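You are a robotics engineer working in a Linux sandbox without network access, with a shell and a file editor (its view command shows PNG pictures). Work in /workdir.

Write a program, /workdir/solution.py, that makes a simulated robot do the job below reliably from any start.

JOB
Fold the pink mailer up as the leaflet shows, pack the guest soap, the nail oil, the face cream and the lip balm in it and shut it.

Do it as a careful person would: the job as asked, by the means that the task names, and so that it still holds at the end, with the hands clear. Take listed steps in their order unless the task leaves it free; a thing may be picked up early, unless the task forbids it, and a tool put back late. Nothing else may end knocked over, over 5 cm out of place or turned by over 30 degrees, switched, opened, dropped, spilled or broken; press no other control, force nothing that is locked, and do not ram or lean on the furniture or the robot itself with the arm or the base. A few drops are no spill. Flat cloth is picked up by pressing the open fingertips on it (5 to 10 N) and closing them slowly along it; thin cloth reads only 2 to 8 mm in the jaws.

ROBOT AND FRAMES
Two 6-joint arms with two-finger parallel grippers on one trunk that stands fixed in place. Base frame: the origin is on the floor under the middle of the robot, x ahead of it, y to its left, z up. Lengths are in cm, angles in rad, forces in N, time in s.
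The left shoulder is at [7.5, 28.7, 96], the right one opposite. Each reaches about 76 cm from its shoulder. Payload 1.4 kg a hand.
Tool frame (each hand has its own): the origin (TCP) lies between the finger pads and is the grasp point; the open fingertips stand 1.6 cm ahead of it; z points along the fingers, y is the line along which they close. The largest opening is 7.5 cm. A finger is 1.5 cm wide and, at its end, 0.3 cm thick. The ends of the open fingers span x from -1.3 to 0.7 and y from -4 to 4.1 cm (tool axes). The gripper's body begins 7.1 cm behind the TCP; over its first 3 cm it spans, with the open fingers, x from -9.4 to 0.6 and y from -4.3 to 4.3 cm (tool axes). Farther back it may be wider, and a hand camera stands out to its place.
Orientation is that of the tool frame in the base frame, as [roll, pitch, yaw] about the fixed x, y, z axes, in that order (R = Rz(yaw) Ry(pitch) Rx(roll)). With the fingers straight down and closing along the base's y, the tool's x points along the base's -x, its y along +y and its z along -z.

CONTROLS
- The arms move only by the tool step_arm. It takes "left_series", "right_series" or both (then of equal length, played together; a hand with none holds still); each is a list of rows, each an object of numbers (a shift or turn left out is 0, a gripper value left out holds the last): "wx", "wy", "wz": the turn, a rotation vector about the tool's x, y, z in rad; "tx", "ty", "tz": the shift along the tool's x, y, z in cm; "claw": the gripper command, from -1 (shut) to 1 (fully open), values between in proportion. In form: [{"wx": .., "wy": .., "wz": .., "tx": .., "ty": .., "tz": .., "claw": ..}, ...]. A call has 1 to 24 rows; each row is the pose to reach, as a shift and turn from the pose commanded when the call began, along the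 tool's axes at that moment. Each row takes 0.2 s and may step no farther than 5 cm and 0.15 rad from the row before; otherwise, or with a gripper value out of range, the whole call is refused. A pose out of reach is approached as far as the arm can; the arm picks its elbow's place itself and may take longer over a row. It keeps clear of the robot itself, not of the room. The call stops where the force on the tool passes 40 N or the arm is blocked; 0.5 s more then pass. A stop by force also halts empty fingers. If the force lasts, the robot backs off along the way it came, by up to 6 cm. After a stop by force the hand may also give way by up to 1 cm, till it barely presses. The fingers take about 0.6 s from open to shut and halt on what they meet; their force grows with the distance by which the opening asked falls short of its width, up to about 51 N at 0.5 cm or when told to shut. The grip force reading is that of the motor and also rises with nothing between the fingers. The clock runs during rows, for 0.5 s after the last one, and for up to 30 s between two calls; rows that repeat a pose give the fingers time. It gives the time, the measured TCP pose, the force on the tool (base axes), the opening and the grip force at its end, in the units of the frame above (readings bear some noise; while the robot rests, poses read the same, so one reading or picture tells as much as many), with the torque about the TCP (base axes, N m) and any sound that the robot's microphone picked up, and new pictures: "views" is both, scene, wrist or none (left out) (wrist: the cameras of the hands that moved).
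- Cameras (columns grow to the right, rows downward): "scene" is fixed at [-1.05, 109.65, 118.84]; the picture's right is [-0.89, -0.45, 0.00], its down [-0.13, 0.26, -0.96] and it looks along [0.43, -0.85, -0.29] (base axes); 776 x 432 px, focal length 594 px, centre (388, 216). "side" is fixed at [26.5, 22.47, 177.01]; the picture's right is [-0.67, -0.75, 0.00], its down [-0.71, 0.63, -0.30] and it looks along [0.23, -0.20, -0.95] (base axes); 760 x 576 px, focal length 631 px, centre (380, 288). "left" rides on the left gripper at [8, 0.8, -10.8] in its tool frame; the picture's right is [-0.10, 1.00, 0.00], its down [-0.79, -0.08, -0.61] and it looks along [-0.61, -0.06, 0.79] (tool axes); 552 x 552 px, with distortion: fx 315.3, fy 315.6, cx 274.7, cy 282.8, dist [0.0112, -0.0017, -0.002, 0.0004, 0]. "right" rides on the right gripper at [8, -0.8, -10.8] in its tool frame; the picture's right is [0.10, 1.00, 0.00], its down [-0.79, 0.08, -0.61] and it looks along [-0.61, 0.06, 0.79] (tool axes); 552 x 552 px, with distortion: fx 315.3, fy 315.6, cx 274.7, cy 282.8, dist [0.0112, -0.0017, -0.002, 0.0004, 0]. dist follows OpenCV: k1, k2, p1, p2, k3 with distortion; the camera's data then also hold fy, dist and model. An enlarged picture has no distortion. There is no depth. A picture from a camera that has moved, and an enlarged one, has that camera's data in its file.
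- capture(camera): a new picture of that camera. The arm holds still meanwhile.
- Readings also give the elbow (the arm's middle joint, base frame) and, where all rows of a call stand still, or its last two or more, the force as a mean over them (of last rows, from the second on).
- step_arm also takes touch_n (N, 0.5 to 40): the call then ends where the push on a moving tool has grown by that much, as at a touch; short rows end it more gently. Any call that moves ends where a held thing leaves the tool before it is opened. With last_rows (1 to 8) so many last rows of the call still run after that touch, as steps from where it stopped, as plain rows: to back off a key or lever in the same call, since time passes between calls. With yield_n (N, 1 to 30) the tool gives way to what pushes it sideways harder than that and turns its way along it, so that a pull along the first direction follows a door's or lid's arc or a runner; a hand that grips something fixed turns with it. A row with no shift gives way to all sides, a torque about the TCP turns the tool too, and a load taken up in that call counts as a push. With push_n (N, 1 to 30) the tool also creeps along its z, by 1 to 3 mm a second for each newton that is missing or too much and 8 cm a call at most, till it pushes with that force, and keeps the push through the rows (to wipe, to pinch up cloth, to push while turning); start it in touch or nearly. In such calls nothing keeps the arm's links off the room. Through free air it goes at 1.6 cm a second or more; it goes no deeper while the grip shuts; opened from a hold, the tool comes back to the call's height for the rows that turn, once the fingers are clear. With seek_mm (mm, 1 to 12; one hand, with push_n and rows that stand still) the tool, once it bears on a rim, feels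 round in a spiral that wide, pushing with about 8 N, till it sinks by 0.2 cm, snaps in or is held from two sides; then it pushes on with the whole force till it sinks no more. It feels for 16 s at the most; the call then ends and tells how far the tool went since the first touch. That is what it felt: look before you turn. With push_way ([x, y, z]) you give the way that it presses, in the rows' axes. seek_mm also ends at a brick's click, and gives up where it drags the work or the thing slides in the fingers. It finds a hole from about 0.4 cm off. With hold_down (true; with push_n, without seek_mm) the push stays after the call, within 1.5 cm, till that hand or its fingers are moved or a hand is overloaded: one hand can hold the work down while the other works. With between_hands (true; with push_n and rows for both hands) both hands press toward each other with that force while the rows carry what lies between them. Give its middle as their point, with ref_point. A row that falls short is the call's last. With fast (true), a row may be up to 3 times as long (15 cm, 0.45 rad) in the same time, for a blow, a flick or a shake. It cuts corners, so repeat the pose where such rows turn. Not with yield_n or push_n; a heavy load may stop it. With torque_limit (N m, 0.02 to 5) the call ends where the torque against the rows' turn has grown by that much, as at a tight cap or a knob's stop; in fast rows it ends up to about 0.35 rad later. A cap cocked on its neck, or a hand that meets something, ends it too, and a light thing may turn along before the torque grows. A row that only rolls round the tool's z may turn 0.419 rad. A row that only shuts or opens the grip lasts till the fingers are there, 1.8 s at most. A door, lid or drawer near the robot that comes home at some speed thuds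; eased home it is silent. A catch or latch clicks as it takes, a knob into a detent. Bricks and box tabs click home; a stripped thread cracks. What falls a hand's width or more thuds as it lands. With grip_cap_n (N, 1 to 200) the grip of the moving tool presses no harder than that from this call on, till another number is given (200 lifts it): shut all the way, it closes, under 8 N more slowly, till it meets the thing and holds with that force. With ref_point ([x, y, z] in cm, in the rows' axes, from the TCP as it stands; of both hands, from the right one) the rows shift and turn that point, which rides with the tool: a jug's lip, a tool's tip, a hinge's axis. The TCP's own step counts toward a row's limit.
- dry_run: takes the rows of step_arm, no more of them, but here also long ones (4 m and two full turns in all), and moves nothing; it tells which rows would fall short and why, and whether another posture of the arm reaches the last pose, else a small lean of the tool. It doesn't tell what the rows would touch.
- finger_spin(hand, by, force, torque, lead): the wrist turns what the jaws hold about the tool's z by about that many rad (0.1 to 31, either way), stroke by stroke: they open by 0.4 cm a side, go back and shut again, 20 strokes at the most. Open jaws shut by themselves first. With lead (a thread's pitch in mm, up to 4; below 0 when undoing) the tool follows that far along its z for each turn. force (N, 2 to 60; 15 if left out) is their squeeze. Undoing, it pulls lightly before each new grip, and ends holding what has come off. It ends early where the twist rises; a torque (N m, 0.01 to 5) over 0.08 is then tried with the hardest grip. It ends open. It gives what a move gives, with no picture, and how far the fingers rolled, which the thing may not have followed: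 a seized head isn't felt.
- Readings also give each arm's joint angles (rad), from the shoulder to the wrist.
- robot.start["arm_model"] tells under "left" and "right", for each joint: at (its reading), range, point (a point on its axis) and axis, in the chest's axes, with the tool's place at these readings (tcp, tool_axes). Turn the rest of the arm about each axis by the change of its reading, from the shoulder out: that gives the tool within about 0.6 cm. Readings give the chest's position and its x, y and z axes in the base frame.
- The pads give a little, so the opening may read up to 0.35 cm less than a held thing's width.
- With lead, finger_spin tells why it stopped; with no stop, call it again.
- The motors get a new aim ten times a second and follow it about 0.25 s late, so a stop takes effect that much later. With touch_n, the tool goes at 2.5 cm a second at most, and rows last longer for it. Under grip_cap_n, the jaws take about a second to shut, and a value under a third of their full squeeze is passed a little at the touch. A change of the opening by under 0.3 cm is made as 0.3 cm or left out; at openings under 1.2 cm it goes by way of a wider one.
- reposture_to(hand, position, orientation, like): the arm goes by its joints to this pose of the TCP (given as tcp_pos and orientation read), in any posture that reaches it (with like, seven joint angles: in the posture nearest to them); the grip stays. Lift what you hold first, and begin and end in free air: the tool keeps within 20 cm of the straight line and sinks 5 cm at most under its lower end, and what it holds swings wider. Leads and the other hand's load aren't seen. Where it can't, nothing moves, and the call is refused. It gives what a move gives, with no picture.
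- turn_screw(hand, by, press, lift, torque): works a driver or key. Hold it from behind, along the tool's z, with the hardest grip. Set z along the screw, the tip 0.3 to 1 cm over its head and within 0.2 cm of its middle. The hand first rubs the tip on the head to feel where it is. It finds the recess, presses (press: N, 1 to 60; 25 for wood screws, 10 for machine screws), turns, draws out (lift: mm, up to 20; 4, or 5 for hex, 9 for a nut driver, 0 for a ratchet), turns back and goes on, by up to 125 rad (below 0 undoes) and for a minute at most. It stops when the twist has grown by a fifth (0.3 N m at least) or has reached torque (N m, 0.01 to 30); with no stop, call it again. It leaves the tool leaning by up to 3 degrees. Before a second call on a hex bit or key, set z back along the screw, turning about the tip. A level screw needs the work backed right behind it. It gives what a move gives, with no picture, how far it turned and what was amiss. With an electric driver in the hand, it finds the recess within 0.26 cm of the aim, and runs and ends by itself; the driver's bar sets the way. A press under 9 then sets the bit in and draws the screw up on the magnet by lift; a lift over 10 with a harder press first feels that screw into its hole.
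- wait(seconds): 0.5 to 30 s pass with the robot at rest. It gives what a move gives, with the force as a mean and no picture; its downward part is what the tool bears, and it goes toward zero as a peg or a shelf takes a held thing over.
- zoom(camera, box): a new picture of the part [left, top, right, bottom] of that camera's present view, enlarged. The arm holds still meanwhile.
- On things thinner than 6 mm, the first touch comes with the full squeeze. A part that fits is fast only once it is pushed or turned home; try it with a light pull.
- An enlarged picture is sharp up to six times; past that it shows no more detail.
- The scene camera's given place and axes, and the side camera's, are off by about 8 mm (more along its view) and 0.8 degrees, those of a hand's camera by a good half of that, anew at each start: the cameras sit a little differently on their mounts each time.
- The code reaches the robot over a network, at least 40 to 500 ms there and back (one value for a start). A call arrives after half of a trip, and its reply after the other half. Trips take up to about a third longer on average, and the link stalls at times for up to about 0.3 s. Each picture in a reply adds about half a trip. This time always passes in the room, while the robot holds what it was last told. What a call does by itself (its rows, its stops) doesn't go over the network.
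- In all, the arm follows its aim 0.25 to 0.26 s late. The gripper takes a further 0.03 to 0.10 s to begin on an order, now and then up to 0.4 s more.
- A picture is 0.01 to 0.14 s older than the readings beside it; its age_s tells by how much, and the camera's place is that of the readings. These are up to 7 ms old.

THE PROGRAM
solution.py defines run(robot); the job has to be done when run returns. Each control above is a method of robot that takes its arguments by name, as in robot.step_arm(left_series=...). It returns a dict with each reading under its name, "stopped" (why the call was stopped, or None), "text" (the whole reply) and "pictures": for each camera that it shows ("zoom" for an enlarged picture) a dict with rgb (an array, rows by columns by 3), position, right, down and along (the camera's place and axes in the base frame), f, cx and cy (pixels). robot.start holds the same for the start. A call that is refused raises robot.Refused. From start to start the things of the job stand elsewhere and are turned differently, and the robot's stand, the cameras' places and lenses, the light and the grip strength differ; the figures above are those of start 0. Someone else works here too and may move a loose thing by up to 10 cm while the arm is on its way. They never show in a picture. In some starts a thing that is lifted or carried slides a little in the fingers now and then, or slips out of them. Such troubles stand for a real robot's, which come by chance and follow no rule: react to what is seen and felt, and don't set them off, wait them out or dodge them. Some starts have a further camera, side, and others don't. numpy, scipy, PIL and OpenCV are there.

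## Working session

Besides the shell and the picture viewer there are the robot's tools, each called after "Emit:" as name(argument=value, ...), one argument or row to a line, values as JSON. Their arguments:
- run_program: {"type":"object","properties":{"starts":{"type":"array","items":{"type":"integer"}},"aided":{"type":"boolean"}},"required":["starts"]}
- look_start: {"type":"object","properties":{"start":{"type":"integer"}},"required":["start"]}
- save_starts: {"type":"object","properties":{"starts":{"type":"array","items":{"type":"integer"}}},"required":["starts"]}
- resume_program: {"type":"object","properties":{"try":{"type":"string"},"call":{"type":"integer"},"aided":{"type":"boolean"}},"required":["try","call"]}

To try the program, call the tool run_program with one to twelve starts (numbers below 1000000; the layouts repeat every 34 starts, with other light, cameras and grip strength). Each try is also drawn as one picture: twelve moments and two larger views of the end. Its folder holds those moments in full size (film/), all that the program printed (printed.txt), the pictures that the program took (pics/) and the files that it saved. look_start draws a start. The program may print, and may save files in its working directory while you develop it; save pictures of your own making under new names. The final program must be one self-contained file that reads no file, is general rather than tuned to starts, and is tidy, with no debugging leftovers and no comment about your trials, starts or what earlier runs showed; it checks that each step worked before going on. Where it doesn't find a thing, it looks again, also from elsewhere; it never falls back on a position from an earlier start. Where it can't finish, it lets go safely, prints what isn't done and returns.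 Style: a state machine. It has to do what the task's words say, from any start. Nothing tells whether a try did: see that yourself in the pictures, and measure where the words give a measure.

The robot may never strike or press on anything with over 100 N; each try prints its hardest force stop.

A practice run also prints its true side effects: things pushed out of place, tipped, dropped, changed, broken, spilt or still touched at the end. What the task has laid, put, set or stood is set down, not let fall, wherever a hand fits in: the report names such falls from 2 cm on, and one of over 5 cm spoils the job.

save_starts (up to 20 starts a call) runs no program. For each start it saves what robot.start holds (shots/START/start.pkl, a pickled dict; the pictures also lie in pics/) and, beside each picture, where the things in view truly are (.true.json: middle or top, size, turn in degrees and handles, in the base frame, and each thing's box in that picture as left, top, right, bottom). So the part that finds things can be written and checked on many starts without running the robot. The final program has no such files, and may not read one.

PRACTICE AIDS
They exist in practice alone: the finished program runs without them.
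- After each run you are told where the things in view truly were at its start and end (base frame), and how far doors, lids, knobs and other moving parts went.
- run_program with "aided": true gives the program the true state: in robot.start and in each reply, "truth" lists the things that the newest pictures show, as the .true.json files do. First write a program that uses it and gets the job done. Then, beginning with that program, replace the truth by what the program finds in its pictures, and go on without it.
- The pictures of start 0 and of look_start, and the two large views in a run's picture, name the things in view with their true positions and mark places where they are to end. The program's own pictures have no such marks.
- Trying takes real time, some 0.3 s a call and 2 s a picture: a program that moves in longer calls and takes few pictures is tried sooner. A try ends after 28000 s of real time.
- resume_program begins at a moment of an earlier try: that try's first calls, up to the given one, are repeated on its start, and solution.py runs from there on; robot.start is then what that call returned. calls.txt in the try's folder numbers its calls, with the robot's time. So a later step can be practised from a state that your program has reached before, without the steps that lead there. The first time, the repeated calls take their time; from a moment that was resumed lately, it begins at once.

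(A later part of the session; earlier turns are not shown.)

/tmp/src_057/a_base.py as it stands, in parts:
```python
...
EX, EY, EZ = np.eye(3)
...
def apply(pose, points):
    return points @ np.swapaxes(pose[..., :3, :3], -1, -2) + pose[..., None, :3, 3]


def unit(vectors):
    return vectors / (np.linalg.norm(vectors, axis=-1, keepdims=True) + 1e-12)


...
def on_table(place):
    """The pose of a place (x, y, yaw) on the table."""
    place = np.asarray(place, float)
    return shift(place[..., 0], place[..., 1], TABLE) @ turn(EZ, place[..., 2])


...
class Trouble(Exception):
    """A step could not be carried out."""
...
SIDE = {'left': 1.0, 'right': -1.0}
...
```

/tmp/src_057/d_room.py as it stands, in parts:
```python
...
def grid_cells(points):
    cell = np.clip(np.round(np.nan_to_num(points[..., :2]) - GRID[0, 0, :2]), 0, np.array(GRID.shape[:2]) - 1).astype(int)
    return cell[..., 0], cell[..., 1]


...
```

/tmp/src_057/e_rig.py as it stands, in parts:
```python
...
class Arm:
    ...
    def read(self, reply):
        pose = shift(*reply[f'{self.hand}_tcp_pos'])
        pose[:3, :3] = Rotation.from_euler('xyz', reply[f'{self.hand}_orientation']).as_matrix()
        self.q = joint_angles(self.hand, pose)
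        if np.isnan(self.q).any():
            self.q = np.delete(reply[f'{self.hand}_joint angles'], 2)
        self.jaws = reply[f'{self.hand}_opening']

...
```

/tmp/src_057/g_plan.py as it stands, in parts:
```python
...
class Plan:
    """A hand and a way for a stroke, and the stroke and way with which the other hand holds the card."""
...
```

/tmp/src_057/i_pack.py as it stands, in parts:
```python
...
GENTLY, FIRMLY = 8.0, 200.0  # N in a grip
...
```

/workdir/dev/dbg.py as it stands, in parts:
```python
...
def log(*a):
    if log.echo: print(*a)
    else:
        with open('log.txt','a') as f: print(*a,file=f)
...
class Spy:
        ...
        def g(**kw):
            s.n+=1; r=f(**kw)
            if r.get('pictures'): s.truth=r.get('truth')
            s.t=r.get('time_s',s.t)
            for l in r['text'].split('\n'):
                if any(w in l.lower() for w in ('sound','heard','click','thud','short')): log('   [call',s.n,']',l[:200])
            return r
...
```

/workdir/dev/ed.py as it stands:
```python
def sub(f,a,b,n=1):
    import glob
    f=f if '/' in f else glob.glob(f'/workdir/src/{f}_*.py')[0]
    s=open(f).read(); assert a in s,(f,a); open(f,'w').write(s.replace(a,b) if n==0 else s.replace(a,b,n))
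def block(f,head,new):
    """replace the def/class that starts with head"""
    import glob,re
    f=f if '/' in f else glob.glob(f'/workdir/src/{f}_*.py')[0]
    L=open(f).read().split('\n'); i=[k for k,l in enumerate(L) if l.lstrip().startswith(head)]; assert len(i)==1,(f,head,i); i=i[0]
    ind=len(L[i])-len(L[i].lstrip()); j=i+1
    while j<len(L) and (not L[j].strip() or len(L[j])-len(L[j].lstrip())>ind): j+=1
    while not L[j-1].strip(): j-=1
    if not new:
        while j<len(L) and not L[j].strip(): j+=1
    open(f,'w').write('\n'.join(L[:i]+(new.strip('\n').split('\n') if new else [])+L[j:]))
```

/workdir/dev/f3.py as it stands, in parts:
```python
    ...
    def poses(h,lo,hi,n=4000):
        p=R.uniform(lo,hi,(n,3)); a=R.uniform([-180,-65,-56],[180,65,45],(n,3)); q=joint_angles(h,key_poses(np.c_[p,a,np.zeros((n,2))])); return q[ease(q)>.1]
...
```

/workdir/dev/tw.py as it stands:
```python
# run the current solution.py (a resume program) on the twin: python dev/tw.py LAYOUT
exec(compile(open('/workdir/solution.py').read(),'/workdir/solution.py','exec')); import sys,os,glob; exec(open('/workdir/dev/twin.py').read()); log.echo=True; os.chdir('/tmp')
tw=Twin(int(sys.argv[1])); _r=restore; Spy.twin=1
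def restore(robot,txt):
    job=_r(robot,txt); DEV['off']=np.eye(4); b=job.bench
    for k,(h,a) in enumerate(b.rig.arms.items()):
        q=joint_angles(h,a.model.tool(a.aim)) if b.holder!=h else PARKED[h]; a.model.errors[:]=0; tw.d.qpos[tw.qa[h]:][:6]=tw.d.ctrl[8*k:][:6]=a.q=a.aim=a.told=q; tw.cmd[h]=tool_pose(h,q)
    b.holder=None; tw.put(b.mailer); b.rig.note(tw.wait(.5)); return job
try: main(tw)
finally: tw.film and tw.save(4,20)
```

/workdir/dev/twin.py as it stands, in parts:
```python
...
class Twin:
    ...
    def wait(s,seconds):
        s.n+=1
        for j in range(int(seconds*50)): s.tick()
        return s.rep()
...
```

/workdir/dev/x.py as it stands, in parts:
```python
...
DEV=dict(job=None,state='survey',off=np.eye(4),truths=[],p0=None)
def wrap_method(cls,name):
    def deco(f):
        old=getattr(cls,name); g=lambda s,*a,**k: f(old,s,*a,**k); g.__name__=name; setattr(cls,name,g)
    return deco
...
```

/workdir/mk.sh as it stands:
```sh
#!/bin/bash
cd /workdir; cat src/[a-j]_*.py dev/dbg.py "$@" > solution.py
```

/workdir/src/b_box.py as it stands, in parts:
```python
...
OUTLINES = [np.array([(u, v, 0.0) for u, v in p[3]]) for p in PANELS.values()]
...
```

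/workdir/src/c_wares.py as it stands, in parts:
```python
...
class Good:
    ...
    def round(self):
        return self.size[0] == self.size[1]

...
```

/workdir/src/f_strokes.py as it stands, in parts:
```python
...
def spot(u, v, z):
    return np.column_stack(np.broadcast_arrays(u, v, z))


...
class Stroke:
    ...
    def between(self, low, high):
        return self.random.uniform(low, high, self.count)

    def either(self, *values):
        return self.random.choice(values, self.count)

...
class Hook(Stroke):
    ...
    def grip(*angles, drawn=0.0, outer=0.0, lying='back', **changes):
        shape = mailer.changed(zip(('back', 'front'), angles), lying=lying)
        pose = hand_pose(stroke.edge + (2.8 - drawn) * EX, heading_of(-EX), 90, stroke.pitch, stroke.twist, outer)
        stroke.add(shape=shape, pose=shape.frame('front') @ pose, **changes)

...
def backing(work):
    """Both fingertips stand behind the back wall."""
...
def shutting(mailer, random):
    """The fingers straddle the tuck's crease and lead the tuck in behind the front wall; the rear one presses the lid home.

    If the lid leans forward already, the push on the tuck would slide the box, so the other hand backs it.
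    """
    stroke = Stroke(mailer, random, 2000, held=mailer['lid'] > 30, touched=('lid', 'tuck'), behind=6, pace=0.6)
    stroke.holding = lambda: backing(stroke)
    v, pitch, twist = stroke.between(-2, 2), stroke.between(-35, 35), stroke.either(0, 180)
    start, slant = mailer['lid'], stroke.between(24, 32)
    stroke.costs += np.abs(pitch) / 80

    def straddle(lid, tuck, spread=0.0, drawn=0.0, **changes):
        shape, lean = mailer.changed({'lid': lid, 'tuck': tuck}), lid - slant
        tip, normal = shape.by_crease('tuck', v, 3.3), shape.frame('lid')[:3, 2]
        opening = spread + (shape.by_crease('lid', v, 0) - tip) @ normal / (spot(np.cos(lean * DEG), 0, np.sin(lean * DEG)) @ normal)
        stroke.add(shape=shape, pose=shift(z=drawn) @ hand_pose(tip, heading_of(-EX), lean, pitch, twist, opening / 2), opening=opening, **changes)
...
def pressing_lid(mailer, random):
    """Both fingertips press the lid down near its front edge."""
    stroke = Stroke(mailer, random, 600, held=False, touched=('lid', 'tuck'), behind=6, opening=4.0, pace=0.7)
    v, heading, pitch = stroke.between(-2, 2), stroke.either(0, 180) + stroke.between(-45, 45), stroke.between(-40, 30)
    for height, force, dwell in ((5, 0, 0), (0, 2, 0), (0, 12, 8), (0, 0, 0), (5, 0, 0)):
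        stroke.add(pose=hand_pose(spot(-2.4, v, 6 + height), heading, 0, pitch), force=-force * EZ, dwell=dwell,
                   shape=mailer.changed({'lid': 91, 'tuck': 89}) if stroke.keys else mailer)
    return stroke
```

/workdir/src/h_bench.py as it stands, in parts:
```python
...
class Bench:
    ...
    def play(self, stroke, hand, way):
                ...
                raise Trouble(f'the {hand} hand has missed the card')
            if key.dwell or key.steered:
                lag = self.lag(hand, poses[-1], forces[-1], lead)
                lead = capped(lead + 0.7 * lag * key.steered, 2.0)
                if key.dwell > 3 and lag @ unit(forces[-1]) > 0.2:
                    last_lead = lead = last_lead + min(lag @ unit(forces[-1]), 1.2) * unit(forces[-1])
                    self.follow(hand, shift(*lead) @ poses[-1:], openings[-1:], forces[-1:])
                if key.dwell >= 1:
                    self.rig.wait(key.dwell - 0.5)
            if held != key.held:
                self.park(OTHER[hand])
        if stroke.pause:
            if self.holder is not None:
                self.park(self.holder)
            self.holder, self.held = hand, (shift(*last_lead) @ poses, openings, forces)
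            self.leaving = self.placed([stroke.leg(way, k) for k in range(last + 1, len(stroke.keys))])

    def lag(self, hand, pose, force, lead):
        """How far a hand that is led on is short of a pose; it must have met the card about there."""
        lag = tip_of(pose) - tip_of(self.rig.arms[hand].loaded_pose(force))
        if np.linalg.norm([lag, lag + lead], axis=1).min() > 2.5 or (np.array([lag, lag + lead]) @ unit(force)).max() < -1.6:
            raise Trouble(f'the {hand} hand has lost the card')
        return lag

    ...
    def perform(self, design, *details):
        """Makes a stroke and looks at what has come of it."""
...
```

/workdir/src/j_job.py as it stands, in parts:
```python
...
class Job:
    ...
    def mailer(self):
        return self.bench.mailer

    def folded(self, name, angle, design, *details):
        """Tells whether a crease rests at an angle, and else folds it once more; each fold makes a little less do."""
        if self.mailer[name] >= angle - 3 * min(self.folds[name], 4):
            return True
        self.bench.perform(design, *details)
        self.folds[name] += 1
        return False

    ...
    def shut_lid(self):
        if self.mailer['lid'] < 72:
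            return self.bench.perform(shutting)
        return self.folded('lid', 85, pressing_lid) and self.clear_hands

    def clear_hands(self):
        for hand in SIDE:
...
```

```bash
cd /workdir && grep -h SURVEY runs/071*/log.txt | cut -c1-200; cat src/d_room.py; cat src/g_plan.py
```

```text
SURVEY 55 true (38.82 15.24 1.3) (38.80 15.23 1.2) est (38.99 15.23 1.1) misfit 83 views 21 / 23 spots 0 edge 26.5 board [ 54. -21.  74.]
SURVEY 53 true (41.18 19.00 0.7) (41.20 19.00 0.6) est (42.10 18.63 0.3) misfit 34 views 19 / 22 spots 0 edge 25.2 board [ 44. -21.  74.]
SURVEY 57 true (42.34 26.30 -5.9) (42.33 26.31 -6.0) est (42.10 26.86 -5.5) misfit 36 views 21 / 23 spots 0 edge 30.5 board [ 51. -14.  74.]
SURVEY 56 true (46.18 23.16 7.7) (46.21 23.19 8.1) est (45.66 23.06 7.8) misfit 31 views 19 / 24 spots 0 edge 30.2 board [ 59. -15.  74.]
SURVEY 54 true (42.24 14.58 -4.6) (42.23 14.60 -4.6) est (41.19 14.61 -4.7) misfit 37 views 21 / 23 spots 0 edge 27.0 board [ 49. -25.  74.]
SURVEY 55 true (35.44 8.72 1.5) (35.40 8.70 1.0) est (34.28 8.50 1.1) misfit 50 views 21 / 24 spots 0 edge 21.2 board [ 43. -29.  74.]
SURVEY 54 true (36.22 28.84 30.1) (36.21 28.83 29.9) est (36.86 28.67 29.7) misfit 87 views 19 / 23 spots 0 edge 24.5 board [ 48. -14.  74.]


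# ---------------------------------------------------------------- keeping clear

def _hand_balls():
    """Balls that cover a hand: x, y, z and radius in the tool frame, and the finger (-1, 0, 1) that carries each."""
    finger = ((0.15, 0.15, (0.45, -0.45)), (1.0, 0.25, (0.35, -1.1)), (2.0, 0.35, (0.25, -0.75, -1.75)),
              (3.0, 0.52, (0.1, -1.1, -2.3)), (4.0, 0.75, (-0.15, -1.5, -2.95)), (5.5, 1.1, (-0.5, -2.5, -4.5)),
              (7.0, 1.4, (-0.8, -3.2, -5.6, -8.0)))
    balls = [(x, side * radius, TIP - back, radius, side) for back, radius, xs in finger for x in xs for side in (-1, 1)]
    balls += [(x, y, -8.3, 1.5, 0) for x in (-1, -4.4, -7.8) for y in (-2.9, 0, 2.9)]
    balls += [(-4.4, 0, -12, 3.0, 0), (-4.4, 0, -16.6, 3.3, 0), (8.7, 0, -11.7, 1.7, 0), (5.5, 0, -11.5, 1.0, 0),
              (2.5, 0, -11.5, 1.0, 0)]
    return np.array(balls)


HAND_BALLS = _hand_balls()
WRIST_BALLS = np.array([(6.7, 0, -7.6, 3.7), (6.4, 0, -4.5, 3.2)])
FOREARM_BALLS = np.array([(25, 0, 5.7, 5.2), (20.5, 0, 5.8, 5.2), (15, 0, 5, 5.7), (9, 0, 4.5, 6.8), (2.5, 0, 4.5, 8.4),
                          (-0.5, 0, 0, 6.8)])
UPPER_BALLS = np.array([(0, 0, 0, 6), (0, 0, 7, 5), (0, 0, 13, 4.5), (0, 0, 19, 4.5)])
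BALL_RADII = np.r_[HAND_BALLS[:, 3], WRIST_BALLS[:, 3], FOREARM_BALLS[:, 3], UPPER_BALLS[:, 3]]
BEHIND_TIP = np.r_[TIP - HAND_BALLS[:, 2], [20] * len(WRIST_BALLS), [30] * len(FOREARM_BALLS), [60] * len(UPPER_BALLS)]


def hand_balls(pose, opening):
    return apply(pose, HAND_BALLS[:, :3] + np.asarray(opening, float)[..., None, None] / 2 * HAND_BALLS[:, 4:] * EY)


def arm_balls(model, q, opening):
    """The middles of the balls that cover an arm."""
    links = model.links(q)
    return np.concatenate([hand_balls(links[5], opening), apply(links[3], WRIST_BALLS[:, :3]),
                           apply(links[2], FOREARM_BALLS[:, :3]), apply(links[1], UPPER_BALLS[:, :3])], -2)


def _outer_balls():
    """Enough of the balls to tell how near two arms are."""
    middles, chosen = hand_balls(np.eye(4), WIDE), []
    for k in np.argsort(-HAND_BALLS[:, 3], kind='stable'):
        if all(np.linalg.norm(middles[k] - middles[j]) + HAND_BALLS[k, 3] - HAND_BALLS[j, 3] > 2.5 for j in chosen):
            chosen.append(k)
    return np.r_[chosen, 0, 1, len(HAND_BALLS):len(BALL_RADII)]


OUTER_BALLS = _outer_balls()


def gap_between(balls, others):
    """For each posture of one arm, its smallest gap to the other arm in any of its postures."""
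    balls, others, radii = balls[..., OUTER_BALLS, :], others[..., OUTER_BALLS, :].reshape(-1, 3), BALL_RADII[OUTER_BALLS]
    apart = np.unique(np.round(others / 1.5) @ [1e6, 1e3, 1] + np.resize(radii, len(others)) / 10, return_index=True)[1]
    distance = (cdist(balls.reshape(-1, 3), others[apart]) - radii[apart % len(radii)]).min(1)
    return (distance.reshape(balls.shape[:-1]) - radii).min(-1)


def grid_cells(points):
    cell = np.clip(np.round(np.nan_to_num(points[..., :2]) - GRID[0, 0, :2]), 0, np.array(GRID.shape[:2]) - 1).astype(int)
    return cell[..., 0], cell[..., 1]


class Room:
    """What stands on and around the table, as heights over its grid."""

    def __init__(self):
        self.body_front = 16.6
        self.free = np.zeros(GRID.shape[:2], bool)
        self.set_heights(np.where(GRID[..., 0] > 64, 30.0, 3.5))

    def set_heights(self, heights, goods=()):
        self.heights = heights
        heights = np.max([heights] + [np.where(good.beside(GRID) < 0.5, 3.0, -5) for good in goods], 0)
        self.near = np.array([cv2.dilate(heights.astype(np.float32), disc(radius)) for radius in range(11)])

    def gaps(self, balls):
        """How far each ball is above what lies under it."""
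        under = self.near[(np.ceil(BALL_RADII + 0.6).astype(int), *grid_cells(balls))]
        return np.where(BEHIND_TIP > 30, np.inf, balls[..., 2] - BALL_RADII - TABLE - under)

    def body_gap(self, balls):
        """For each posture of an arm, its smallest gap to the robot's platform, its mast and its own upper arm."""
        x, y, z = np.moveaxis(balls, -1, 0)
        platform = np.hypot(np.maximum(x - self.body_front, 0), np.maximum(z - 90, 0)) + np.select([BEHIND_TIP > 30, BEHIND_TIP == 30], [99, 0.8])
        shoulder, upward = balls[..., -4:-3, :], unit(balls[..., -1:, :] - balls[..., -4:-3, :])
        along = np.clip(((balls - shoulder) * upward).sum(-1, keepdims=True), 0, UPPER_ARM)
        upper_arm = np.where(BEHIND_TIP < 30, np.linalg.norm(balls - shoulder - along * upward, axis=-1) - 5.5, 99)
        return (np.min([np.hypot(x + 1, y) - 4, platform, upper_arm], 0) - BALL_RADII).min(-1)

    def conflicts(self, mailer, places, margin=2, overhang=4.0):
        """For each place, how many points of the mailer would meet something there or lack the table's support."""
        points = apply(on_table(places) @ inv(mailer.pose), mailer.points()[::5])
        base = apply(on_table(places), OUTLINES[0])
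        meets = points[..., 2] < TABLE + 1.2 * self.near[(margin, *grid_cells(points))] - 1
        meets |= (points[..., 0] < 17) & (points[..., 2] > 81)
        return meets.sum(-1) + 20 * (self.depth[grid_cells(base)] < -overhang).sum(-1)

    def survey(self, views, mailer):
        """Maps the bare table, its front edge and the board from views of the flat blank and its surroundings."""
        blank = panel_at(apply(inv(mailer.pose), GRID)) != 255
        beside = grown(blank, 2) & ~blank
        table, wood = np.zeros((2, *blank.shape))
        for view in views:
            red, blue, light = tints(view.rgb)
            even = ndimage.gaussian_gradient_magnitude(np.log(light), 1.2) < 0.018
            patches, count = ndimage.label(opened((np.abs(red) < 0.09) & (np.abs(blue) < 0.11) & even & ~view.hidden, 2))
            pixels = view.project(GRID)[0]
            patches = ndimage.map_coordinates(patches, [pixels[..., 1], pixels[..., 0]], order=0)
            table += (patches > 0) & (np.bincount(patches[beside], minlength=count + 1) > 8)[patches]
            wood += view.from_above(view.wood)
        rows = np.flatnonzero((table > 0).any(0))
        ys, nearest = GRID[0, rows, 1], GRID[(table[:, rows] > 0).argmax(0), 0, 0]
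        slopes, starts = np.meshgrid(np.arange(-0.35, 0.35, 0.005), np.arange(12, 45, 0.25))
        behind = nearest - starts[..., None] - slopes[..., None] * ys
        best = ((np.abs(behind) < 0.7).sum(-1) - (behind < -1).sum(-1)).argmax()
        self.depth = GRID[..., 0] - starts.flat[best] - slopes.flat[best] * GRID[..., 1] + 1.0
        self.free = ~grown(~grown((table > 0) | blank, 2), 2) & (self.depth > 0)
        self.free |= grown(self.free, 4) & (self.depth >= 0) & (self.depth < 5) & ~grown(opened((wood > 0.5) & (self.depth > 3), 2), 2)
        low = self.free | (self.depth < 28) | grown(ndimage.binary_fill_holes(grown(opened(wood > 0.5, 1), 1)), 3)
        board = ndimage.gaussian_filter(1.0 * ((wood > 0.5) & (self.depth > 2) & ~self.free), 5)
        self.board = GRID.reshape(-1, 3)[np.argmax(board * ndimage.uniform_filter(1.0 * self.free, 45)**2)]
        heights = np.minimum(3.5 + 2 * ndimage.distance_transform_edt(~low), 30)
        self.set_heights(np.where(self.depth < 0, -5, np.where(self.free, 0, heights)))


# ---------------------------------------------------------------- planning

HOLD_TWIST = 13.0  # N cm that a hold bears for each cm between its fingers
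MOST_GIVE = 21.5  # an arm that is told to go farther than this beyond what it presses on counts as blocked


def sliding(forces):
    """What is left of pushes on the card after the friction that they cause themselves."""
    level = forces * [1, 1, 0]
    return unit(level) * np.maximum(np.linalg.norm(level, axis=-1) + 0.4 * np.minimum(forces[..., 2], 0), 0)[..., None]


def worth(margins):
    """Rates margins that are scaled so that 1 is plenty; any that is used up rules a choice out."""
    margins = np.nan_to_num(np.array(np.broadcast_arrays(*margins)), nan=-1.0)
    return np.where(margins.min(0) > 0, -(np.maximum(1 - margins, 0)**2).sum(0), -np.inf)


@dataclasses.dataclass
class Plan:
    """A hand and a way for a stroke, and the stroke and way with which the other hand holds the card."""
    score: float
    place: np.ndarray
    hand: str
    way: int
    hold: tuple


class Planner:
    """Chooses among the ways of one stroke, wherever the mailer lies."""

    def __init__(self, rig, stroke):
        self.rig, self.room, self.stroke, self.held = rig, rig.room, stroke, stroke.keys[0].held
        merits = worth([stroke.gaps / 1.2]) - stroke.costs
        self.ways = np.argsort(-merits)[:min(np.isfinite(merits).sum(), 3000)]
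        self.merits = merits[self.ways]
        self.poses, self.openings, self.forces = (
            np.stack([getattr(key, part)[self.ways] for key in stroke.keys], 1) for part in ('pose', 'opening', 'force'))
        self.sequels = [Planner(rig, sequel) for sequel in stroke.sequels]

    def hold(self):
        return self.stroke.holding()

    def room_gaps(self, balls):
        """Gaps to the room and the robot; the fingers may touch the bare table, but not at its edge."""
        gaps, heights = self.room.gaps(balls), balls[..., 2] - BALL_RADII - TABLE
        touching = (gaps >= heights - 0.01) & (gaps > -0.1) & (BEHIND_TIP < 6)
        at_edge = (np.abs(self.room.depth[grid_cells(balls)]) < 2) & (heights < 0.15)
        return np.minimum(np.select([at_edge, touching], [-1.0, 9.0], gaps).min(-1), self.room.body_gap(balls))

    def wrist_gaps(self, balls, place, keys):
        """Gaps between the card and the wrist or forearm, which are given for each of these keys."""
        behind = (BEHIND_TIP >= 20) & (BEHIND_TIP <= 30)
        balls = apply(self.stroke.mailer.pose @ inv(on_table(place)), balls[..., behind, :])
        return np.min([(key.shape.distance(balls[:, k]) - BALL_RADII[behind]).min(1) for k, key in enumerate(keys)], 0) + 0.5

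    def _workers(self, hand, place, most):
        """The best ways for a hand on its own: their scores, numbers and balls."""
        model, count = self.rig.arms[hand].model, len(self.stroke.keys)
        merits = self.merits + self.stroke.suits[hand][self.ways]
        rows = np.flatnonzero(np.isfinite(merits))
        for key in (0, -1, count // 3, 2 * count // 3):
            rows = rows[ease(model.joints(on_table(place) @ self.poses[rows, key])) > 0.04]
        rows = rows[:20 * most]
        q = model.joints(on_table(place) @ self.poses[rows])
        told = q + yielding(hand, q, self.forces[rows] @ on_table(place)[:3, :3].T)
        room = np.minimum(ease(q), joint_room(told) + 0.03).min(1)
        good = (room > 0.04) & (np.abs(np.diff(q, axis=1)).max((1, 2)) < 1.5)
        rows, room = rows[good], room[good]
        balls, told = (arm_balls(model, angles[good], self.openings[rows]) for angles in (q, told))
        gaps = np.min([self.room_gaps(balls).min(1), self.room.body_gap(told).min(1), self.wrist_gaps(balls, place, self.stroke.keys)], 0)
        scores = worth([room / 0.2, gaps / 1.5]) + merits[rows]
        held = [key.held for key in self.stroke.keys]
        return [(scores[k], rows[k], np.r_[balls[k, held], told[k, held]]) for k in np.argsort(-scores)[:most] if np.isfinite(scores[k])]

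    def _holders(self, hand, place, most):
        """Holds that a hand can take on its own: their scores, ways and balls."""
        model, first, last = self.rig.arms[hand].model, self.hold.keys[0], self.hold.keys[self.hold.pause]
        ways = np.flatnonzero(self.hold.gaps > 0.3)[:3000]
        above, poses = on_table(place) @ first.pose[ways], on_table(place) @ last.pose[ways]
        room = np.minimum(*(ease(model.joints(ends), 0.6) for ends in (above, shift(z=-3) @ poses)))
        rows = np.flatnonzero((room > 0.02) & (self.room.depth[grid_cells(poses[:, :3, 3])] > 1 + last.opening[ways] / 2))
        rows = rows[np.argsort(-np.minimum(room[rows], 0.2), kind='stable')[:most]]
        ways, q = ways[rows], model.joints(poses[rows])
        told, openings = q + yielding(hand, q, last.force[ways]), last.opening[ways]
        balls, room = arm_balls(model, q, openings), np.fmin(room[rows], joint_room(told))
        keys = self.stroke.keys[::2]
        gaps = np.minimum(self.hold.gaps[ways], self.wrist_gaps(np.repeat(balls[:, None], len(keys), 1), place, keys))
        pressed = arm_balls(model, told, openings)
        give = np.linalg.norm(pressed[:, 0] - balls[:, 0], axis=1)
        margins = [room / 0.2, self.room_gaps(balls) / 1.5, gaps / 2.0, (self.room.body_gap(pressed) - 0.5) / 2.5, (MOST_GIVE - give) / 4]
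        return worth(margins) - self.hold.costs[ways], ways, balls

    def plan(self, place, effort=12):
        """The best plan with the mailer at a place, or None."""
        best = None
        for hand in SIDE:
            workers = self._workers(hand, place, effort)
            if workers and self.held:
                hold_scores, holds, hold_balls = self._holders(OTHER[hand], place, 25 * effort)
                poses, openings = (getattr(self.hold.keys[self.hold.pause], part)[holds] for part in ('pose', 'opening'))
                if not np.isfinite(hold_scores).any():
                    continue
            if workers and self.sequels:
                workers = self._with_sequels(hand, place, workers)
            for score, row, balls in workers:
                hold = None
                if best is not None and score < best.score:
                    break
                if self.held:
                    levers = self.poses[row, :, :3, 3] - poses[:, None, :3, 3]
                    strain = np.abs(np.cross(levers, sliding(self.forces[row]))[..., 2]).max(1) / (HOLD_TWIST * np.maximum(openings, 2))
                    scores = hold_scores + 0.6 * worth([1 - strain])
                    scores[gap_between(hold_balls, balls[len(balls) // 2]) < 1.5] = -np.inf
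                    free = np.isfinite(scores)
                    scores[free] += worth([(gap_between(hold_balls[free], balls) - 1.5) / 3])
                    score, hold = score + scores.max(), (self.hold, holds[scores.argmax()])
                if np.isfinite(score) and (best is None or score > best.score):
                    best = Plan(score, place, hand, self.ways[row], hold)
        return best

    def beside(self, hand, place, postures):
        """For each posture (as balls) in which the other arm may stay, the score and number of a hand's best way."""
        workers = self._workers(hand, place, 40)
        if not workers:
            return np.full(len(postures), -np.inf), [None] * len(postures)
        scores = np.array([score + worth([(gap_between(postures, balls) - 1.5) / 3]) for score, _, balls in workers])
        return scores.max(0), [self.ways[workers[k][1]] for k in scores.argmax(0)]

    def _with_sequels(self, hand, place, workers):
        """The ways of a hand, rated also by the worst stroke that the other hand is to make beside it."""
        postures = np.array([balls[self.stroke.pause] for _, _, balls in workers])
        worst = np.min([sequel.beside(OTHER[hand], place, postures)[0] for sequel in self.sequels], 0)
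        rated = [(score + 0.5 * extra, row, balls) for (score, row, balls), extra in zip(workers, worst) if np.isfinite(extra)]
        return sorted(rated, key=lambda worker: -worker[0])

    def other_places(self, wanted=8):
        """Plans with the mailer moved to where there is room for it, the best first."""
        mailer, random, room = self.stroke.mailer, self.rig.random, self.room
        places = random.uniform([24, -4, -130 * DEG], [54, 36, 150 * DEG], (5000, 3))
        places = places[room.conflicts(mailer, places, 3, 1.0) == 0]
        costs = (np.abs(places[:, 2] - mailer.place[2]) / 5 + np.abs(places[:, 2] - 20 * DEG) / 8
                 + np.linalg.norm(places[:, :2] - mailer.place[:2], axis=1) / 150
                 + np.linalg.norm(places[:, :2] - [34, 4], axis=1) / 80)
        plans = []
        for k in np.argsort(costs + random.uniform(0, 0.3, len(costs)))[:500]:
            plan = self.plan(places[k], 4)
            if plan is not None:
                plans.append((plan.score - costs[k], plan))
                if sum(plan.score > -0.6 for _, plan in plans) + len(plans) / 5 > wanted:
                    break
        return [plan for _, plan in sorted(plans, key=lambda entry: -entry[0])]
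```

```bash
cd /workdir && sed -n 1,195p src/f_strokes.py
```

```text
# ---------------------------------------------------------------- strokes

def hand_pose(at, heading=0, lean=0, pitch=0, twist=0, outer=0):
    """The tool poses that put the fingertips at a point; angles are in degrees.

    The heading (from v) tells which way is outward. The hand leans that way, pitches in the plane of its
    fingers and twists about its own axis. The point lies `outer` cm outward of the middle between the tips.
    """
    corner = 0.6 * np.abs(np.sin(pitch * DEG))
    return (shift(*np.transpose(at)) @ turn(EZ, heading * DEG) @ turn(EX, -lean * DEG) @ shift(0, -outer, corner)
            @ turn(EY, pitch * DEG) @ shift(z=TIP) @ turn(EZ, twist * DEG) @ DOWN)


def spot(u, v, z):
    return np.column_stack(np.broadcast_arrays(u, v, z))


def steps(first, last, most):
    """Evenly spaced values after the first, up to the last."""
    return np.linspace(first, last, int(np.ceil(abs(last - first) / most)) + 1)[1:]


def heading_of(direction):
    return np.arctan2(-direction[0], direction[1]) / DEG


def rest_angle(angle, dwell=0.0):
    """Where a crease springs back to after it was held at an angle for so long."""
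    return (0.66 - 0.12 * np.exp(-dwell / 7)) * (angle - 12)


def effort(rest, angle):
    """The share of its full moment with which a crease that rests at one angle resists being held at another."""
    return np.clip((angle - rest) / (12 + 0.6 * rest), -1, 1)


def side_parts(side):
    return [name for name in NAMES if side in name and 'wing' not in name]


def card_gaps(mailer, poses, openings, touched=(), behind=0.0):
    """How far hands stay from the card, but for fingertips on the touched panels; gaps near the tips count for more."""
    back, radii = BEHIND_TIP[:len(HAND_BALLS)], HAND_BALLS[:, 3]
    balls = hand_balls(mailer.pose @ poses, openings)
    distance = np.minimum(mailer.distance(balls, [name for name in NAMES if name not in touched]),
                          np.where(back > behind, mailer.distance(balls, touched), np.inf))
    return ((distance - radii) * np.clip(7 / back, 1, 3)).min(-1)


def swept(shapes):
    """The shapes that the mailer has on its way through these, about ten degrees apart."""
    passed = shapes[:1]
    for last, shape in zip(shapes, shapes[1:]):
        count = np.abs(shape.angles - last.angles).max() // (3 * DEG) * (shape.lying == last.lying)
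        for angles in subdivided([last.angles, shape.angles], [count + 1]):
            near = 9 * DEG if (angles != shape.angles).any() else 4 * DEG
            if all(np.abs(angles - other.angles).max() > near for other in passed):
                passed.append(Mailer(shape.place, angles, shape.lying))
    return passed


@dataclasses.dataclass
class Key:
    """A moment of a stroke: the mailer's shape, and pose, opening and push for each of the stroke's ways."""
    shape: Mailer
    pose: np.ndarray = None
    opening: np.ndarray = 0.0
    force: np.ndarray = 0.0
    touched: tuple = ()
    behind: float = 4.5
    pace: float = 1.0
    dwell: float = 0.0
    held: bool = True
    steered: bool = False
    pinched: bool = False


class Stroke:
    """Many ways for a hand to make one stroke on the mailer, while the other hand may hold it down."""

    def __init__(self, mailer, random, count, **first):
        self.mailer, self.random, self.count = mailer, random, count
        self.holding = lambda: holding_down(self, (-11, -21), (22, 21))
        self.latest, self.keys, self.pause = Key(mailer, **first), [], None
        self.gaps, self.costs = np.full(count, 9.0), np.zeros(count)
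        self.suits, self.sequels = dict.fromkeys(SIDE, np.zeros(count)), []

    def between(self, low, high):
        return self.random.uniform(low, high, self.count)

    def either(self, *values):
        return self.random.choice(values, self.count)

    def add(self, **changes):
        key = self.latest = dataclasses.replace(self.latest, **{'dwell': 0.0, 'pinched': False, **changes})
        key.opening, key.force = np.broadcast_to(key.opening, self.count), np.broadcast_to(key.force, (self.count, 3))
        self.keys.append(key)
        if changes.keys() & {'shape', 'pose', 'opening'}:
            self.keep_clear(key.shape)

    def hold_during(self, work, force):
        """The hand presses down, and pauses while the other one works."""
        self.add(force=self.latest.force * [1, 1, 0] - force * EZ, pace=1.3)
        self.pause = len(self.keys) - 1
        for shape in swept([key.shape for key in work if key.held]):
            self.keep_clear(shape)

    def keep_clear(self, shape):
        key, clear = self.latest, self.gaps > 0
        gaps = card_gaps(shape, key.pose[clear], key.opening[clear], key.touched, key.behind)
        self.gaps[clear] = np.minimum(self.gaps[clear], gaps)

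    def attitudes(self):
        return self.keys[len(self.keys) // 2].pose[:, :3, :3]

    def shun(self, attempts):
        """Ways count for less the more often a hand has been tried in much the same attitude."""
        for hand in SIDE:
            alike = sum(np.exp(-2.5 * ((self.attitudes() - attitude)**2).sum((1, 2))) for used, attitude in attempts if used == hand)
            self.suits[hand] = self.suits[hand] - 0.4 * np.maximum(alike - 1, 0)

    def leg(self, way, k):
        """The poses, openings and forces of the rows that lead to key k."""
        last, key = self.keys[k - 1:k + 1]
        begin, end = last.pose[way] @ shift(z=TIP), key.pose[way] @ shift(z=TIP)
        move = as_six(inv(begin) @ end)
        size = max(np.linalg.norm(move[:3]), np.linalg.norm(move[3:]) / 0.1, abs(key.opening[way] - last.opening[way]) / 1.2,
                   np.linalg.norm(key.force[way] - last.force[way]) / 2.5, 0.01)
        count = [np.ceil(size / key.pace)]
        return (np.array([begin @ nudge(six) @ shift(z=-TIP) for six in subdivided([0 * move, move], count)]),
                subdivided([last.opening[way], key.opening[way]], count), subdivided([last.force[way], key.force[way]], count))


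def holding_down(work, low, high):
    """Both fingertips press on card between two corners that stays flat while the other hand works."""
    flat = np.flatnonzero(np.all([key.shape.frames()[:, 2, 2] > np.cos(8 * DEG) for key in work.keys if key.held], 0))
    ways = work.random.uniform([*low, -180, -56, 2], [*high, 180, 30, 7], (80000, 5))
    for x, y in itertools.product((-1, 1), (-1j, 1j)):
        corner = ways[:, :2] @ [1, 1j] + (x + y * (ways[:, 4] / 2 + 0.7)) * np.exp(1j * ways[:, 2] * DEG)
        ways = ways[np.isin(panel_at(np.c_[corner.real, corner.imag]), flat)]
    u, v, heading, pitch, opening = ways[:10000].T
    stroke = Stroke(work.mailer, work.random, len(u), touched=np.array(NAMES)[flat], behind=6, opening=opening, pace=0.7)
    stroke.costs += np.maximum(np.maximum(np.abs(u) - HALF_DEPTH, np.abs(v) - HALF_WIDTH), 0) / 80
    for height in (3, 0):
        stroke.add(pose=hand_pose(spot(u, v, CARD + height), heading, 0, pitch))
    stroke.hold_during(work.keys, 19)
    stroke.add(force=0.0)
    stroke.add(pose=stroke.keys[0].pose)
    return stroke


class Hook(Stroke):
    """The pad of the outer finger catches the edge of a panel and takes it along as a level crease folds."""

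    def aim(self, crease, panel, edge, leans, pitches=(-50, 50), lying='base'):
        self.crease, self.panel, self.edge, self.lying = crease, panel, edge, lying
        self.away = np.cross(EZ, CREASE_AXIS[NAMES.index(panel)])
        self.lean, self.pitch, self.twist = self.between(*leans), self.between(*pitches), self.either(0, 180)
        self.costs += np.abs(self.pitch) / pitches[1] / 3

    def move(self, angle, depth, push=0.0, squeeze=None, down=0.0, gap=0.0, **changes):
        """The edge lies so deep on the pad, which pushes across the card, squeezes along it and presses down."""
        shape = self.mailer.changed({self.crease: angle}, lying=self.lying)
        opening = np.interp(angle - 20 * (self.panel == 'lid'), [15, 50], [WIDE, 2.5])
        frame = shape.frame(self.panel)
        along, normal = frame[:3, :3] @ self.away, frame[:3, 2]
        rise = np.arctan2(along[2], along @ self.away)
        slope = np.maximum((90 - self.lean) * DEG, rise)[:, None]
        tip = (apply(frame, self.edge) - depth * (np.cos(slope) * self.away + np.sin(slope) * EZ)
               - CARD / 2 * normal + gap * self.away)
        lever = ((self.edge - CREASE_AT[NAMES.index(self.crease)]) @ self.away)[:, None] - depth * (slope == rise)
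        push = push * CREASE_MOMENT[self.crease] / lever
        if squeeze is None:
            squeeze = push * np.tan(np.maximum(slope - rise + np.interp(angle, [60, 90, 125, 150], [-15, 15, 25, 15]) * DEG, 0))
        self.add(shape=shape, pose=hand_pose(tip, heading_of(self.away), self.lean, self.pitch, self.twist, opening / 2),
                 opening=opening, force=push * normal - squeeze * along - down * EZ, **changes)

    def fold(self, angle, depth, dwell):
        """Folds the crease to an angle, and goes back with it till it is at rest."""
        start = self.mailer[self.crease]
        rest = max(rest_angle(angle, dwell), start)
        self.move(start, -2, gap=1.3)
        self.move(start, depth, gap=1.3)
        for now in np.r_[start, steps(start, angle, 17)]:
            self.move(now, depth, effort(start, now), pace=0.9, dwell=dwell * (now == angle), steered=now > start)
        for now in steps(angle, rest, 25):
            self.move(now, depth, effort(rest, now), pace=1.0, steered=False)
        self.move(rest, depth, gap=2.0)
        self.move(rest, -2.5, gap=2.2, pace=1.5)
        return self


def front_edge(stroke):
```

```bash
cd /workdir && python - <<'E'
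exec(open('dev/ed.py').read())
sub('f',"    pinched: bool = False\n","    pinched: bool = False\n    home: bool = False\n")
sub('f',"{'dwell': 0.0, 'pinched': False, **changes}","{'dwell': 0.0, 'pinched': False, 'home': False, **changes}")
sub('f',"        self.suits, self.sequels = dict.fromkeys(SIDE, np.zeros(count)), []\n","        self.suits, self.sequels = dict.fromkeys(SIDE, np.zeros(count)), []\n        self.inset = -np.inf  # how far from the table's edge the mailer should stand\n")
sub('f',"    stroke.holding = lambda: backing(stroke)\n    v, pitch, twist","    stroke.holding, stroke.inset = lambda: backing(stroke), 2.5\n    v, pitch, twist")
sub('f',"stroke.either(0, 180) + stroke.between(-45, 45), stroke.between(-40, 30)","stroke.either(0, 180) + stroke.between(-40, 40), stroke.between(-40, 30)")
sub('f',"spot(-2.4, v, 6 + height), heading, 0, pitch), force=-force * EZ, dwell=dwell,","spot(-2.8, v, 6 + height), heading, 0, pitch), force=-force * EZ, dwell=dwell, home=dwell > 0,")
sub('g',"                    best = Plan(score, place, hand, self.ways[row], hold)\n        return best","                    best = Plan(score, place, hand, self.ways[row], hold)\n        if best is not None:\n            best.score -= 0.35 * max(self.stroke.inset - self.room.inset(place), 0)\n        return best")
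sub('d',"""        base = apply(on_table(places), OUTLINES[0])
""","")
sub('d',"return meets.sum(-1) + 20 * (self.depth[grid_cells(base)] < -overhang).sum(-1)","return meets.sum(-1) + 20 * (self.inset(places) < -overhang)")
sub('d',"    def conflicts(self","""    def inset(self, places):
        \"\"\"For each place, how far the mailer's base would be from the table's front edge.\"\"\"
        return self.depth[grid_cells(apply(on_table(places), OUTLINES[0]))].min(-1)

    def conflicts(self""")
sub('h',"""                    self.rig.wait(key.dwell - 0.5)
""","""                    self.rig.wait(key.dwell - 0.5)
                if key.home and self.lag(hand, poses[-1], forces[-1], lead) @ unit(forces[-1]) > 0.7:
                    raise Trouble('the card does not go home')
""")
sub('j',"""        if self.mailer['lid'] < 72:
            return self.bench.perform(shutting)
        return self.folded('lid', 85, pressing_lid) and self.clear_hands
""","""        if self.mailer['lid'] < 72:
            self.folds['lid'] = 0
            return self.bench.perform(shutting)
        return self.folded('lid', 85 if self.folds['lid'] else np.inf, pressing_lid) and self.clear_hands
""")
E
cat dev/ck.py; cat rs.sh; ls runs/071_start34/ck5* runs/071_start36/ck8* runs/071_start37/ck5* | tr '\n' ' '
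```

```text
# exec this after ./rs.sh: gives tw,b on the twin
exec(open('/workdir/dev/tw.py').read().split('try: main')[0].replace('int(sys.argv[1])','LAYOUT'))
job=DEV["job"]=restore(tw,CK); b=job.bench
def survive(design,m,*a):
    add=Stroke.add; out=[]
    def add2(s,**k): add(s,**k); out.append(int((s.gaps>0).sum()))
    Stroke.add=add2; st=design(m,b.rig.random,*a); Stroke.add=add; print(design.__name__,out,'best gap',st.gaps.max().round(2)); return st
def fmap(st,places=((36,6),(42,8),(46,14),(40,22)),yaws=range(-60,70,20)):
    P=Planner(b.rig,st); t=time.time()
    print('        ',' '.join(f'{y:5d}' for y in yaws))
    for x,y in places:
        ps=[P.plan(np.array([x,y,a*DEG]),4) for a in yaws]; print(f'{x:3d} {y:3d} ',' '.join('    -' if p is None else f'{p.hand[0]}{-p.score:4.2f}' for p in ps))
#!/bin/bash
# ./rs.sh "RUN:CALL RUN:CALL" file...   builds a solution.py that resumes from one of these checkpoints
cd /workdir; L=$1; shift; ./mk.sh dev/x.py "$@"; echo "CK=[" >> solution.py
for k in $L; do echo "r'''$(cat runs/${k%:*}/ck$(printf %03d ${k#*:}).txt)'''," >> solution.py; done; echo "]" >> solution.py
runs/071_start34/ck508.txt runs/071_start34/ck530.txt runs/071_start34/ck542.txt runs/071_start34/ck563.txt runs/071_start34/ck578.txt runs/071_start36/ck800.txt runs/071_start36/ck821.txt runs/071_start36/ck832.txt runs/071_start36/ck847.txt runs/071_start36/ck856.txt runs/071_start37/ck509.txt runs/071_start37/ck520.txt runs/071_start37/ck534.txt runs/071_start37/ck544.txt 
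```

```bash
cd /workdir && grep -n "^-- pack\|PACKED" runs/071_start34/log.txt; ls runs/071_start34/ck4* | tr '\n' ' '; cat > dev/slip.py <<'E'
SLIPS={}
@wrap_method(Bench,'confirm')
def _(old,b,hand):
    old(b,hand); a=b.rig.arms[hand]
    if a.load is not None:
        k=round(float(np.ptp(a.load@np.ones(3))*0+a.jaws),0),len([g for g in DEV['job'].packer.goods if g.packed])
        if k[1] not in SLIPS:
            SLIPS[k[1]]=1; log('   SLIP'); b.rig.grip(hand,a.jaws+.6,GENTLY); b.rig.grip(hand,0.0,GENTLY)
E
```

```text
253:-- pack guest soap
261:  PACKED 421 guest soap [ 2.5 -0.1  0.3] yaw 89
262:-- pack nail oil
270:  PACKED 436 nail oil [-1.1 -0.1  0.3] yaw 91
271:-- pack face cream
279:  PACKED 464 face cream [ 1.2 -5.4  0.3] yaw -116
280:-- pack lip balm
288:  PACKED 480 lip balm [1.1 5.2 0.3] yaw -139
runs/071_start34/ck404.txt runs/071_start34/ck421.txt runs/071_start34/ck436.txt runs/071_start34/ck464.txt runs/071_start34/ck480.txt runs/071_start34/ck492.txt 
```

```bash
cd /workdir && ./rs.sh 071_start34:404 dev/slip.py && python -c "import ast;ast.parse(open('solution.py').read())"
```

```text
(no output)
```

Emit:
resume_program(
  try="071_start34",
  call=404,
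  aided=true,
)

```text
start 34: the program ran to its end; ended at 2804 s after 440 calls; force stops 0; side effects: gift soap was dropped, not set down; gift oil was dropped, not set down; gift cream was dropped, not set down; gift balm was dropped, not set down; guest soap was let fall 5 cm into its place; nail oil was let fall 7 cm into its place; picture: runs/072_start34/film.png
truly, at the start (base frame, cm): pink mailer middle [38.8, 15.2, 74.1], turned -89.0 degrees; guest soap middle [48.0, -21.3, 75.6], turned 52.0 degrees; pink mailer inside top [39.2, 15.3, 74.3], turned -89.0 degrees; nail oil middle [61.1, -20.9, 75.8], turned 52.0 degrees; face cream middle [53.5, -14.5, 75.9], turned 52.0 degrees; lip balm middle [55.7, -27.7, 75.4], turned 52.0 degrees; pink mailer front wall middle [30.3, 15.1, 74.1], turned to 0.0 degrees (shut 90.0, open 0.0); pink mailer right front ear middle [30.6, 3.6, 74.1], turned to -0.0 degrees (shut 90.0, open 0.0); pink mailer right outer wall middle [39.0, 3.0, 74.1], turned to -0.0 degrees (shut 90.0, open 0.0); pink mailer right wall top middle [39.1, -0.2, 74.1], turned to 0.0 degrees (shut 90.0, open 0.0); pink mailer left front ear middle [30.2, 26.6, 74.1], turned to -0.0 degrees (shut 90.0, open 0.0); pink mailer right inner wall middle [39.2, -3.4, 74.1], turned to 0.0 degrees (shut 90.0, open 0.0); pink mailer left outer wall middle [38.6, 27.5, 74.1], turned to -0.0 degrees (shut 90.0, open 0.0); pink mailer back wall middle [47.4, 15.4, 74.1], turned to -0.0 degrees (shut 90.0, open 0.0); pink mailer right back ear middle [47.4, 3.9, 74.1], turned to 0.0 degrees (shut 90.0, open 0.0); pink mailer left wall top middle [38.5, 30.7, 74.1], turned to 0.0 degrees (shut 90.0, open 0.0)
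truly, at the end (base frame, cm): pink mailer middle [37.5, 6.7, 74.1], turned -87.0 degrees; guest soap middle [38.9, 6.7, 75.3], turned 94.0 degrees; pink mailer inside top [37.9, 6.7, 74.3], turned -87.0 degrees; nail oil middle [34.8, 6.3, 75.5], turned 94.0 degrees; face cream middle [37.3, 12.0, 75.6], turned 122.0 degrees; lip balm middle [38.2, 1.9, 75.1], turned 89.0 degrees; pink mailer left lid wing middle [42.5, 17.3, 85.5], turned to 1.3 degrees (shut 90.0, open 0.0); pink mailer right lid wing middle [43.8, -3.3, 85.5], turned to 0.1 degrees (shut 90.0, open 0.0); pink mailer left wall top middle [37.0, 15.7, 79.9], turned to 94.6 degrees (shut 90.0, open 0.0); pink mailer right wall top middle [38.0, -2.3, 79.9], turned to 93.6 degrees (shut 90.0, open 0.0); gift goods board middle [54.6, -21.1, 74.3], turned 52.0 degrees; pink mailer left front ear middle [33.8, 15.5, 76.9], turned to 89.5 degrees (shut 90.0, open 0.0); pink mailer left outer wall middle [36.9, 16.0, 77.1], turned to 89.5 degrees (shut 90.0, open 0.0); pink mailer left inner wall middle [37.0, 15.3, 77.0], turned to 84.7 degrees (shut 90.0, open 0.0); pink mailer right outer wall middle [38.0, -2.6, 77.1], turned to 89.5 degrees (shut 90.0, open 0.0)
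truly, parts that move: pink mailer front wall turns from 90 (shut) to 0 (open) degrees: 0 at the start, -1.9 to 135.2 on the way, 90.1 at the end; pink mailer right front ear turns from 90 (shut) to 0 (open) degrees: -0 at the start, -1.2 to 144.4 on the way, 89.5 at the end; pink mailer right outer wall turns from 90 (shut) to 0 (open) degrees: -0 at the start, -0 to 90.4 on the way, 89.5 at the end; pink mailer right wall top turns from 90 (shut) to 0 (open) degrees: 0 at the start, -0.2 to 98.5 on the way, 93.6 at the end; pink mailer left front ear turns from 90 (shut) to 0 (open) degrees: -0 at the start, -1.2 to 146.3 on the way, 89.5 at the end; pink mailer right inner wall turns from 90 (shut) to 0 (open) degrees: 0 at the start, -0.1 to 110.5 on the way, 85.7 at the end; pink mailer left outer wall turns from 90 (shut) to 0 (open) degrees: -0 at the start, -0 to 90.5 on the way, 89.5 at the end; pink mailer back wall turns from 90 (shut) to 0 (open) degrees: -0 at the start, -0 to 89.6 on the way, 89.6 at the end
Stopped at fold_tuck (the hands cannot get at the mailer): the mailer is not shut.
```

```bash
cd /workdir && grep -n "inset" src/*.py | cut -c1-170; grep "LOCATE\|TROUBLE\|PACKED" runs/072_start34/log.txt | cut -c1-330 | head -24; python dev/sum.py 072 34 | tail -12 | cut -c1-200
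```

```text
src/d_room.py:89:    def inset(self, places):
src/d_room.py:98:        return meets.sum(-1) + 20 * (self.inset(places) < -overhang)
src/f_strokes.py:90:        self.inset = -np.inf  # how far from the table's edge the mailer should stand
src/f_strokes.py:549:    stroke.holding, stroke.inset = lambda: backing(stroke), 2.5
src/g_plan.py:124:            best.score -= 0.35 * max(self.stroke.inset - self.room.inset(place), 0)
  LOCATE 439 guest soap [ 48.1 -21.3  74.6] yaw 51 | true [ 48.1 -21.3  75.6] yaw 52.0 tilt 0 ['soap 1.00', 'oil 1.00', 'cream 1.00', 'balm 1.00', 'soap 1.00']
TROUBLE 452 the guest soap is not in the right hand
  LOCATE 465 guest soap [43.2 12.9 74.3] yaw 89 | true [43.2 12.8 75.3] yaw 89.0 tilt 0 ['soap 0.00', 'oil 0.85', 'cream 0.99', 'balm 1.00', 'soap 1.00', 'oil 0.00', 'cream 0.70', 'balm 0.00', 'soap 1.00']
  PACKED 465 guest soap [ 1.3 -0.1  0.3] yaw 91
  LOCATE 471 nail oil [ 61.3 -21.1  74.6] yaw 51 | true [ 61.2 -20.9  75.8] yaw 52.0 tilt 0 ['oil 1.00', 'cream 0.93', 'balm 1.00', 'oil 1.00']
  LOCATE 487 nail oil [ 61.3 -21.   74.6] yaw 52 | true [ 61.2 -20.9  75.8] yaw 52.0 tilt 0 ['oil 1.00', 'cream 0.96', 'balm 1.00', 'oil 1.00']
TROUBLE 500 the nail oil is not in the right hand
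  LOCATE 535 nail oil [35.1  6.4 74.3] yaw 95 | true [35.   6.3 75.5] yaw 94.0 tilt 0 ['oil 0.00', 'cream 0.78', 'balm 1.00', 'oil 0.64', 'cream 0.60', 'balm 0.00', 'oil 0.00', 'cream 0.98', 'balm 0.00', 'oil 0.00', 'cream 0.98', 'balm 1.00', 'oil 0.00', 'cream 0.96', 'balm 1.00', 'oil 0.00', 'cream 1.00', 'balm 1.00', 'oil 0.00
  PACKED 535 nail oil [-2.8 -0.1  0.3] yaw 92
  LOCATE 545 face cream [ 56.6 -19.3  74.6] yaw 14 | true [ 56.6 -19.3  75.9] yaw 53.0 tilt 0 ['cream 1.00', 'balm 1.00', 'cream 0.06', 'cream 0.66', 'balm 0.00', 'cream 0.99', 'balm 0.00', 'cream 0.97']
TROUBLE 558 the face cream is not in the right hand
  LOCATE 623 face cream [37.4 11.9 74.3] yaw 117 | true [37.5 12.  75.6] yaw 122.0 tilt 0 ['cream 0.73', 'balm 0.50', 'cream 0.75', 'cream 0.72', 'balm 0.00', 'cream 0.68', 'cream 0.61', 'balm 0.00', 'cream 0.61', 'balm 1.00', 'cream 0.65', 'balm 1.00', 'cream 0.68', 'balm 1.00', 'cream 0.70', 'cream 0.67', 'balm 0.00', 'cream 0
  PACKED 623 face cream [-0.1  5.2  0.3] yaw 114
  LOCATE 629 lip balm [ 55.8 -27.7  74.6] yaw 108 | true [ 55.8 -27.7  75.4] yaw 52.0 tilt 0 ['balm 1.00', 'balm 1.00']
TROUBLE 642 the lip balm is not in the right hand
  LOCATE 746 lip balm [38.1  2.  74.3] yaw 59 | true [38.4  1.9 75.1] yaw 89.0 tilt 0 ['balm 0.00', 'balm 0.41', 'balm 0.58', 'balm 0.00', 'balm 0.00', 'balm 0.00', 'balm 0.00', 'balm 0.00', 'balm 0.00', 'balm 0.00', 'balm 0.00', 'balm 0.01', 'balm 0.00', 'balm 0.00', 'balm 0.00', 'balm 0.59', 'balm 0.08', 'balm 0.00', 'balm 0.4
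  PACKED 746 lip balm [ 0.1 -4.7  0.3] yaw 56
TROUBLE 746 the hands cannot get at the mailer
TROUBLE 750 the hands cannot get at the mailer
TROUBLE 754 the hands cannot get at the mailer
TROUBLE 758 the hands cannot get at the mailer
TROUBLE 762 the hands cannot get at the mailer
TROUBLE 766 the hands cannot get at the mailer
TROUBLE 770 the hands cannot get at the mailer
pack guest soap locate packed pack nail oil locate carry > 482  (38 7 3) 
pack nail oil locate take T:500 nail oil is not in right hand; > 504  
pack nail oil locate packed pack face cream locate take T:558 face cream is not in right hand; > 562  
pack face cream locate packed pack lip balm locate take T:642 lip balm is not in right hand; > 646  
pack lip balm locate packed tuck carry! drag! carry! drag! carry! drag! carry! drag! carry! drag! T:746 hands cannot get at mailer; > 750  lw=3
tuck carry! drag! carry! drag! carry! drag! carry! drag! carry! drag! T:750 hands cannot get at mailer; > 754  
tuck carry! drag! carry! drag! carry! drag! carry! drag! carry! drag! T:754 hands cannot get at mailer; > 758  
tuck carry! drag! carry! drag! carry! drag! carry! drag! carry! drag! T:758 hands cannot get at mailer; > 762  lw=3
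tuck carry! drag! carry! drag! carry! drag! carry! drag! carry! drag! T:762 hands cannot get at mailer; > 766  
tuck carry! drag! carry! drag! carry! drag! carry! drag! carry! drag! T:766 hands cannot get at mailer; > 770  
   (x18 more)
tuck carry! drag! carry! drag! carry! drag! carry! drag! carry! drag! T:842 hands cannot get at mailer; END 844 2804.3 clicks 4 cpu 885 {'left': array([0.
```

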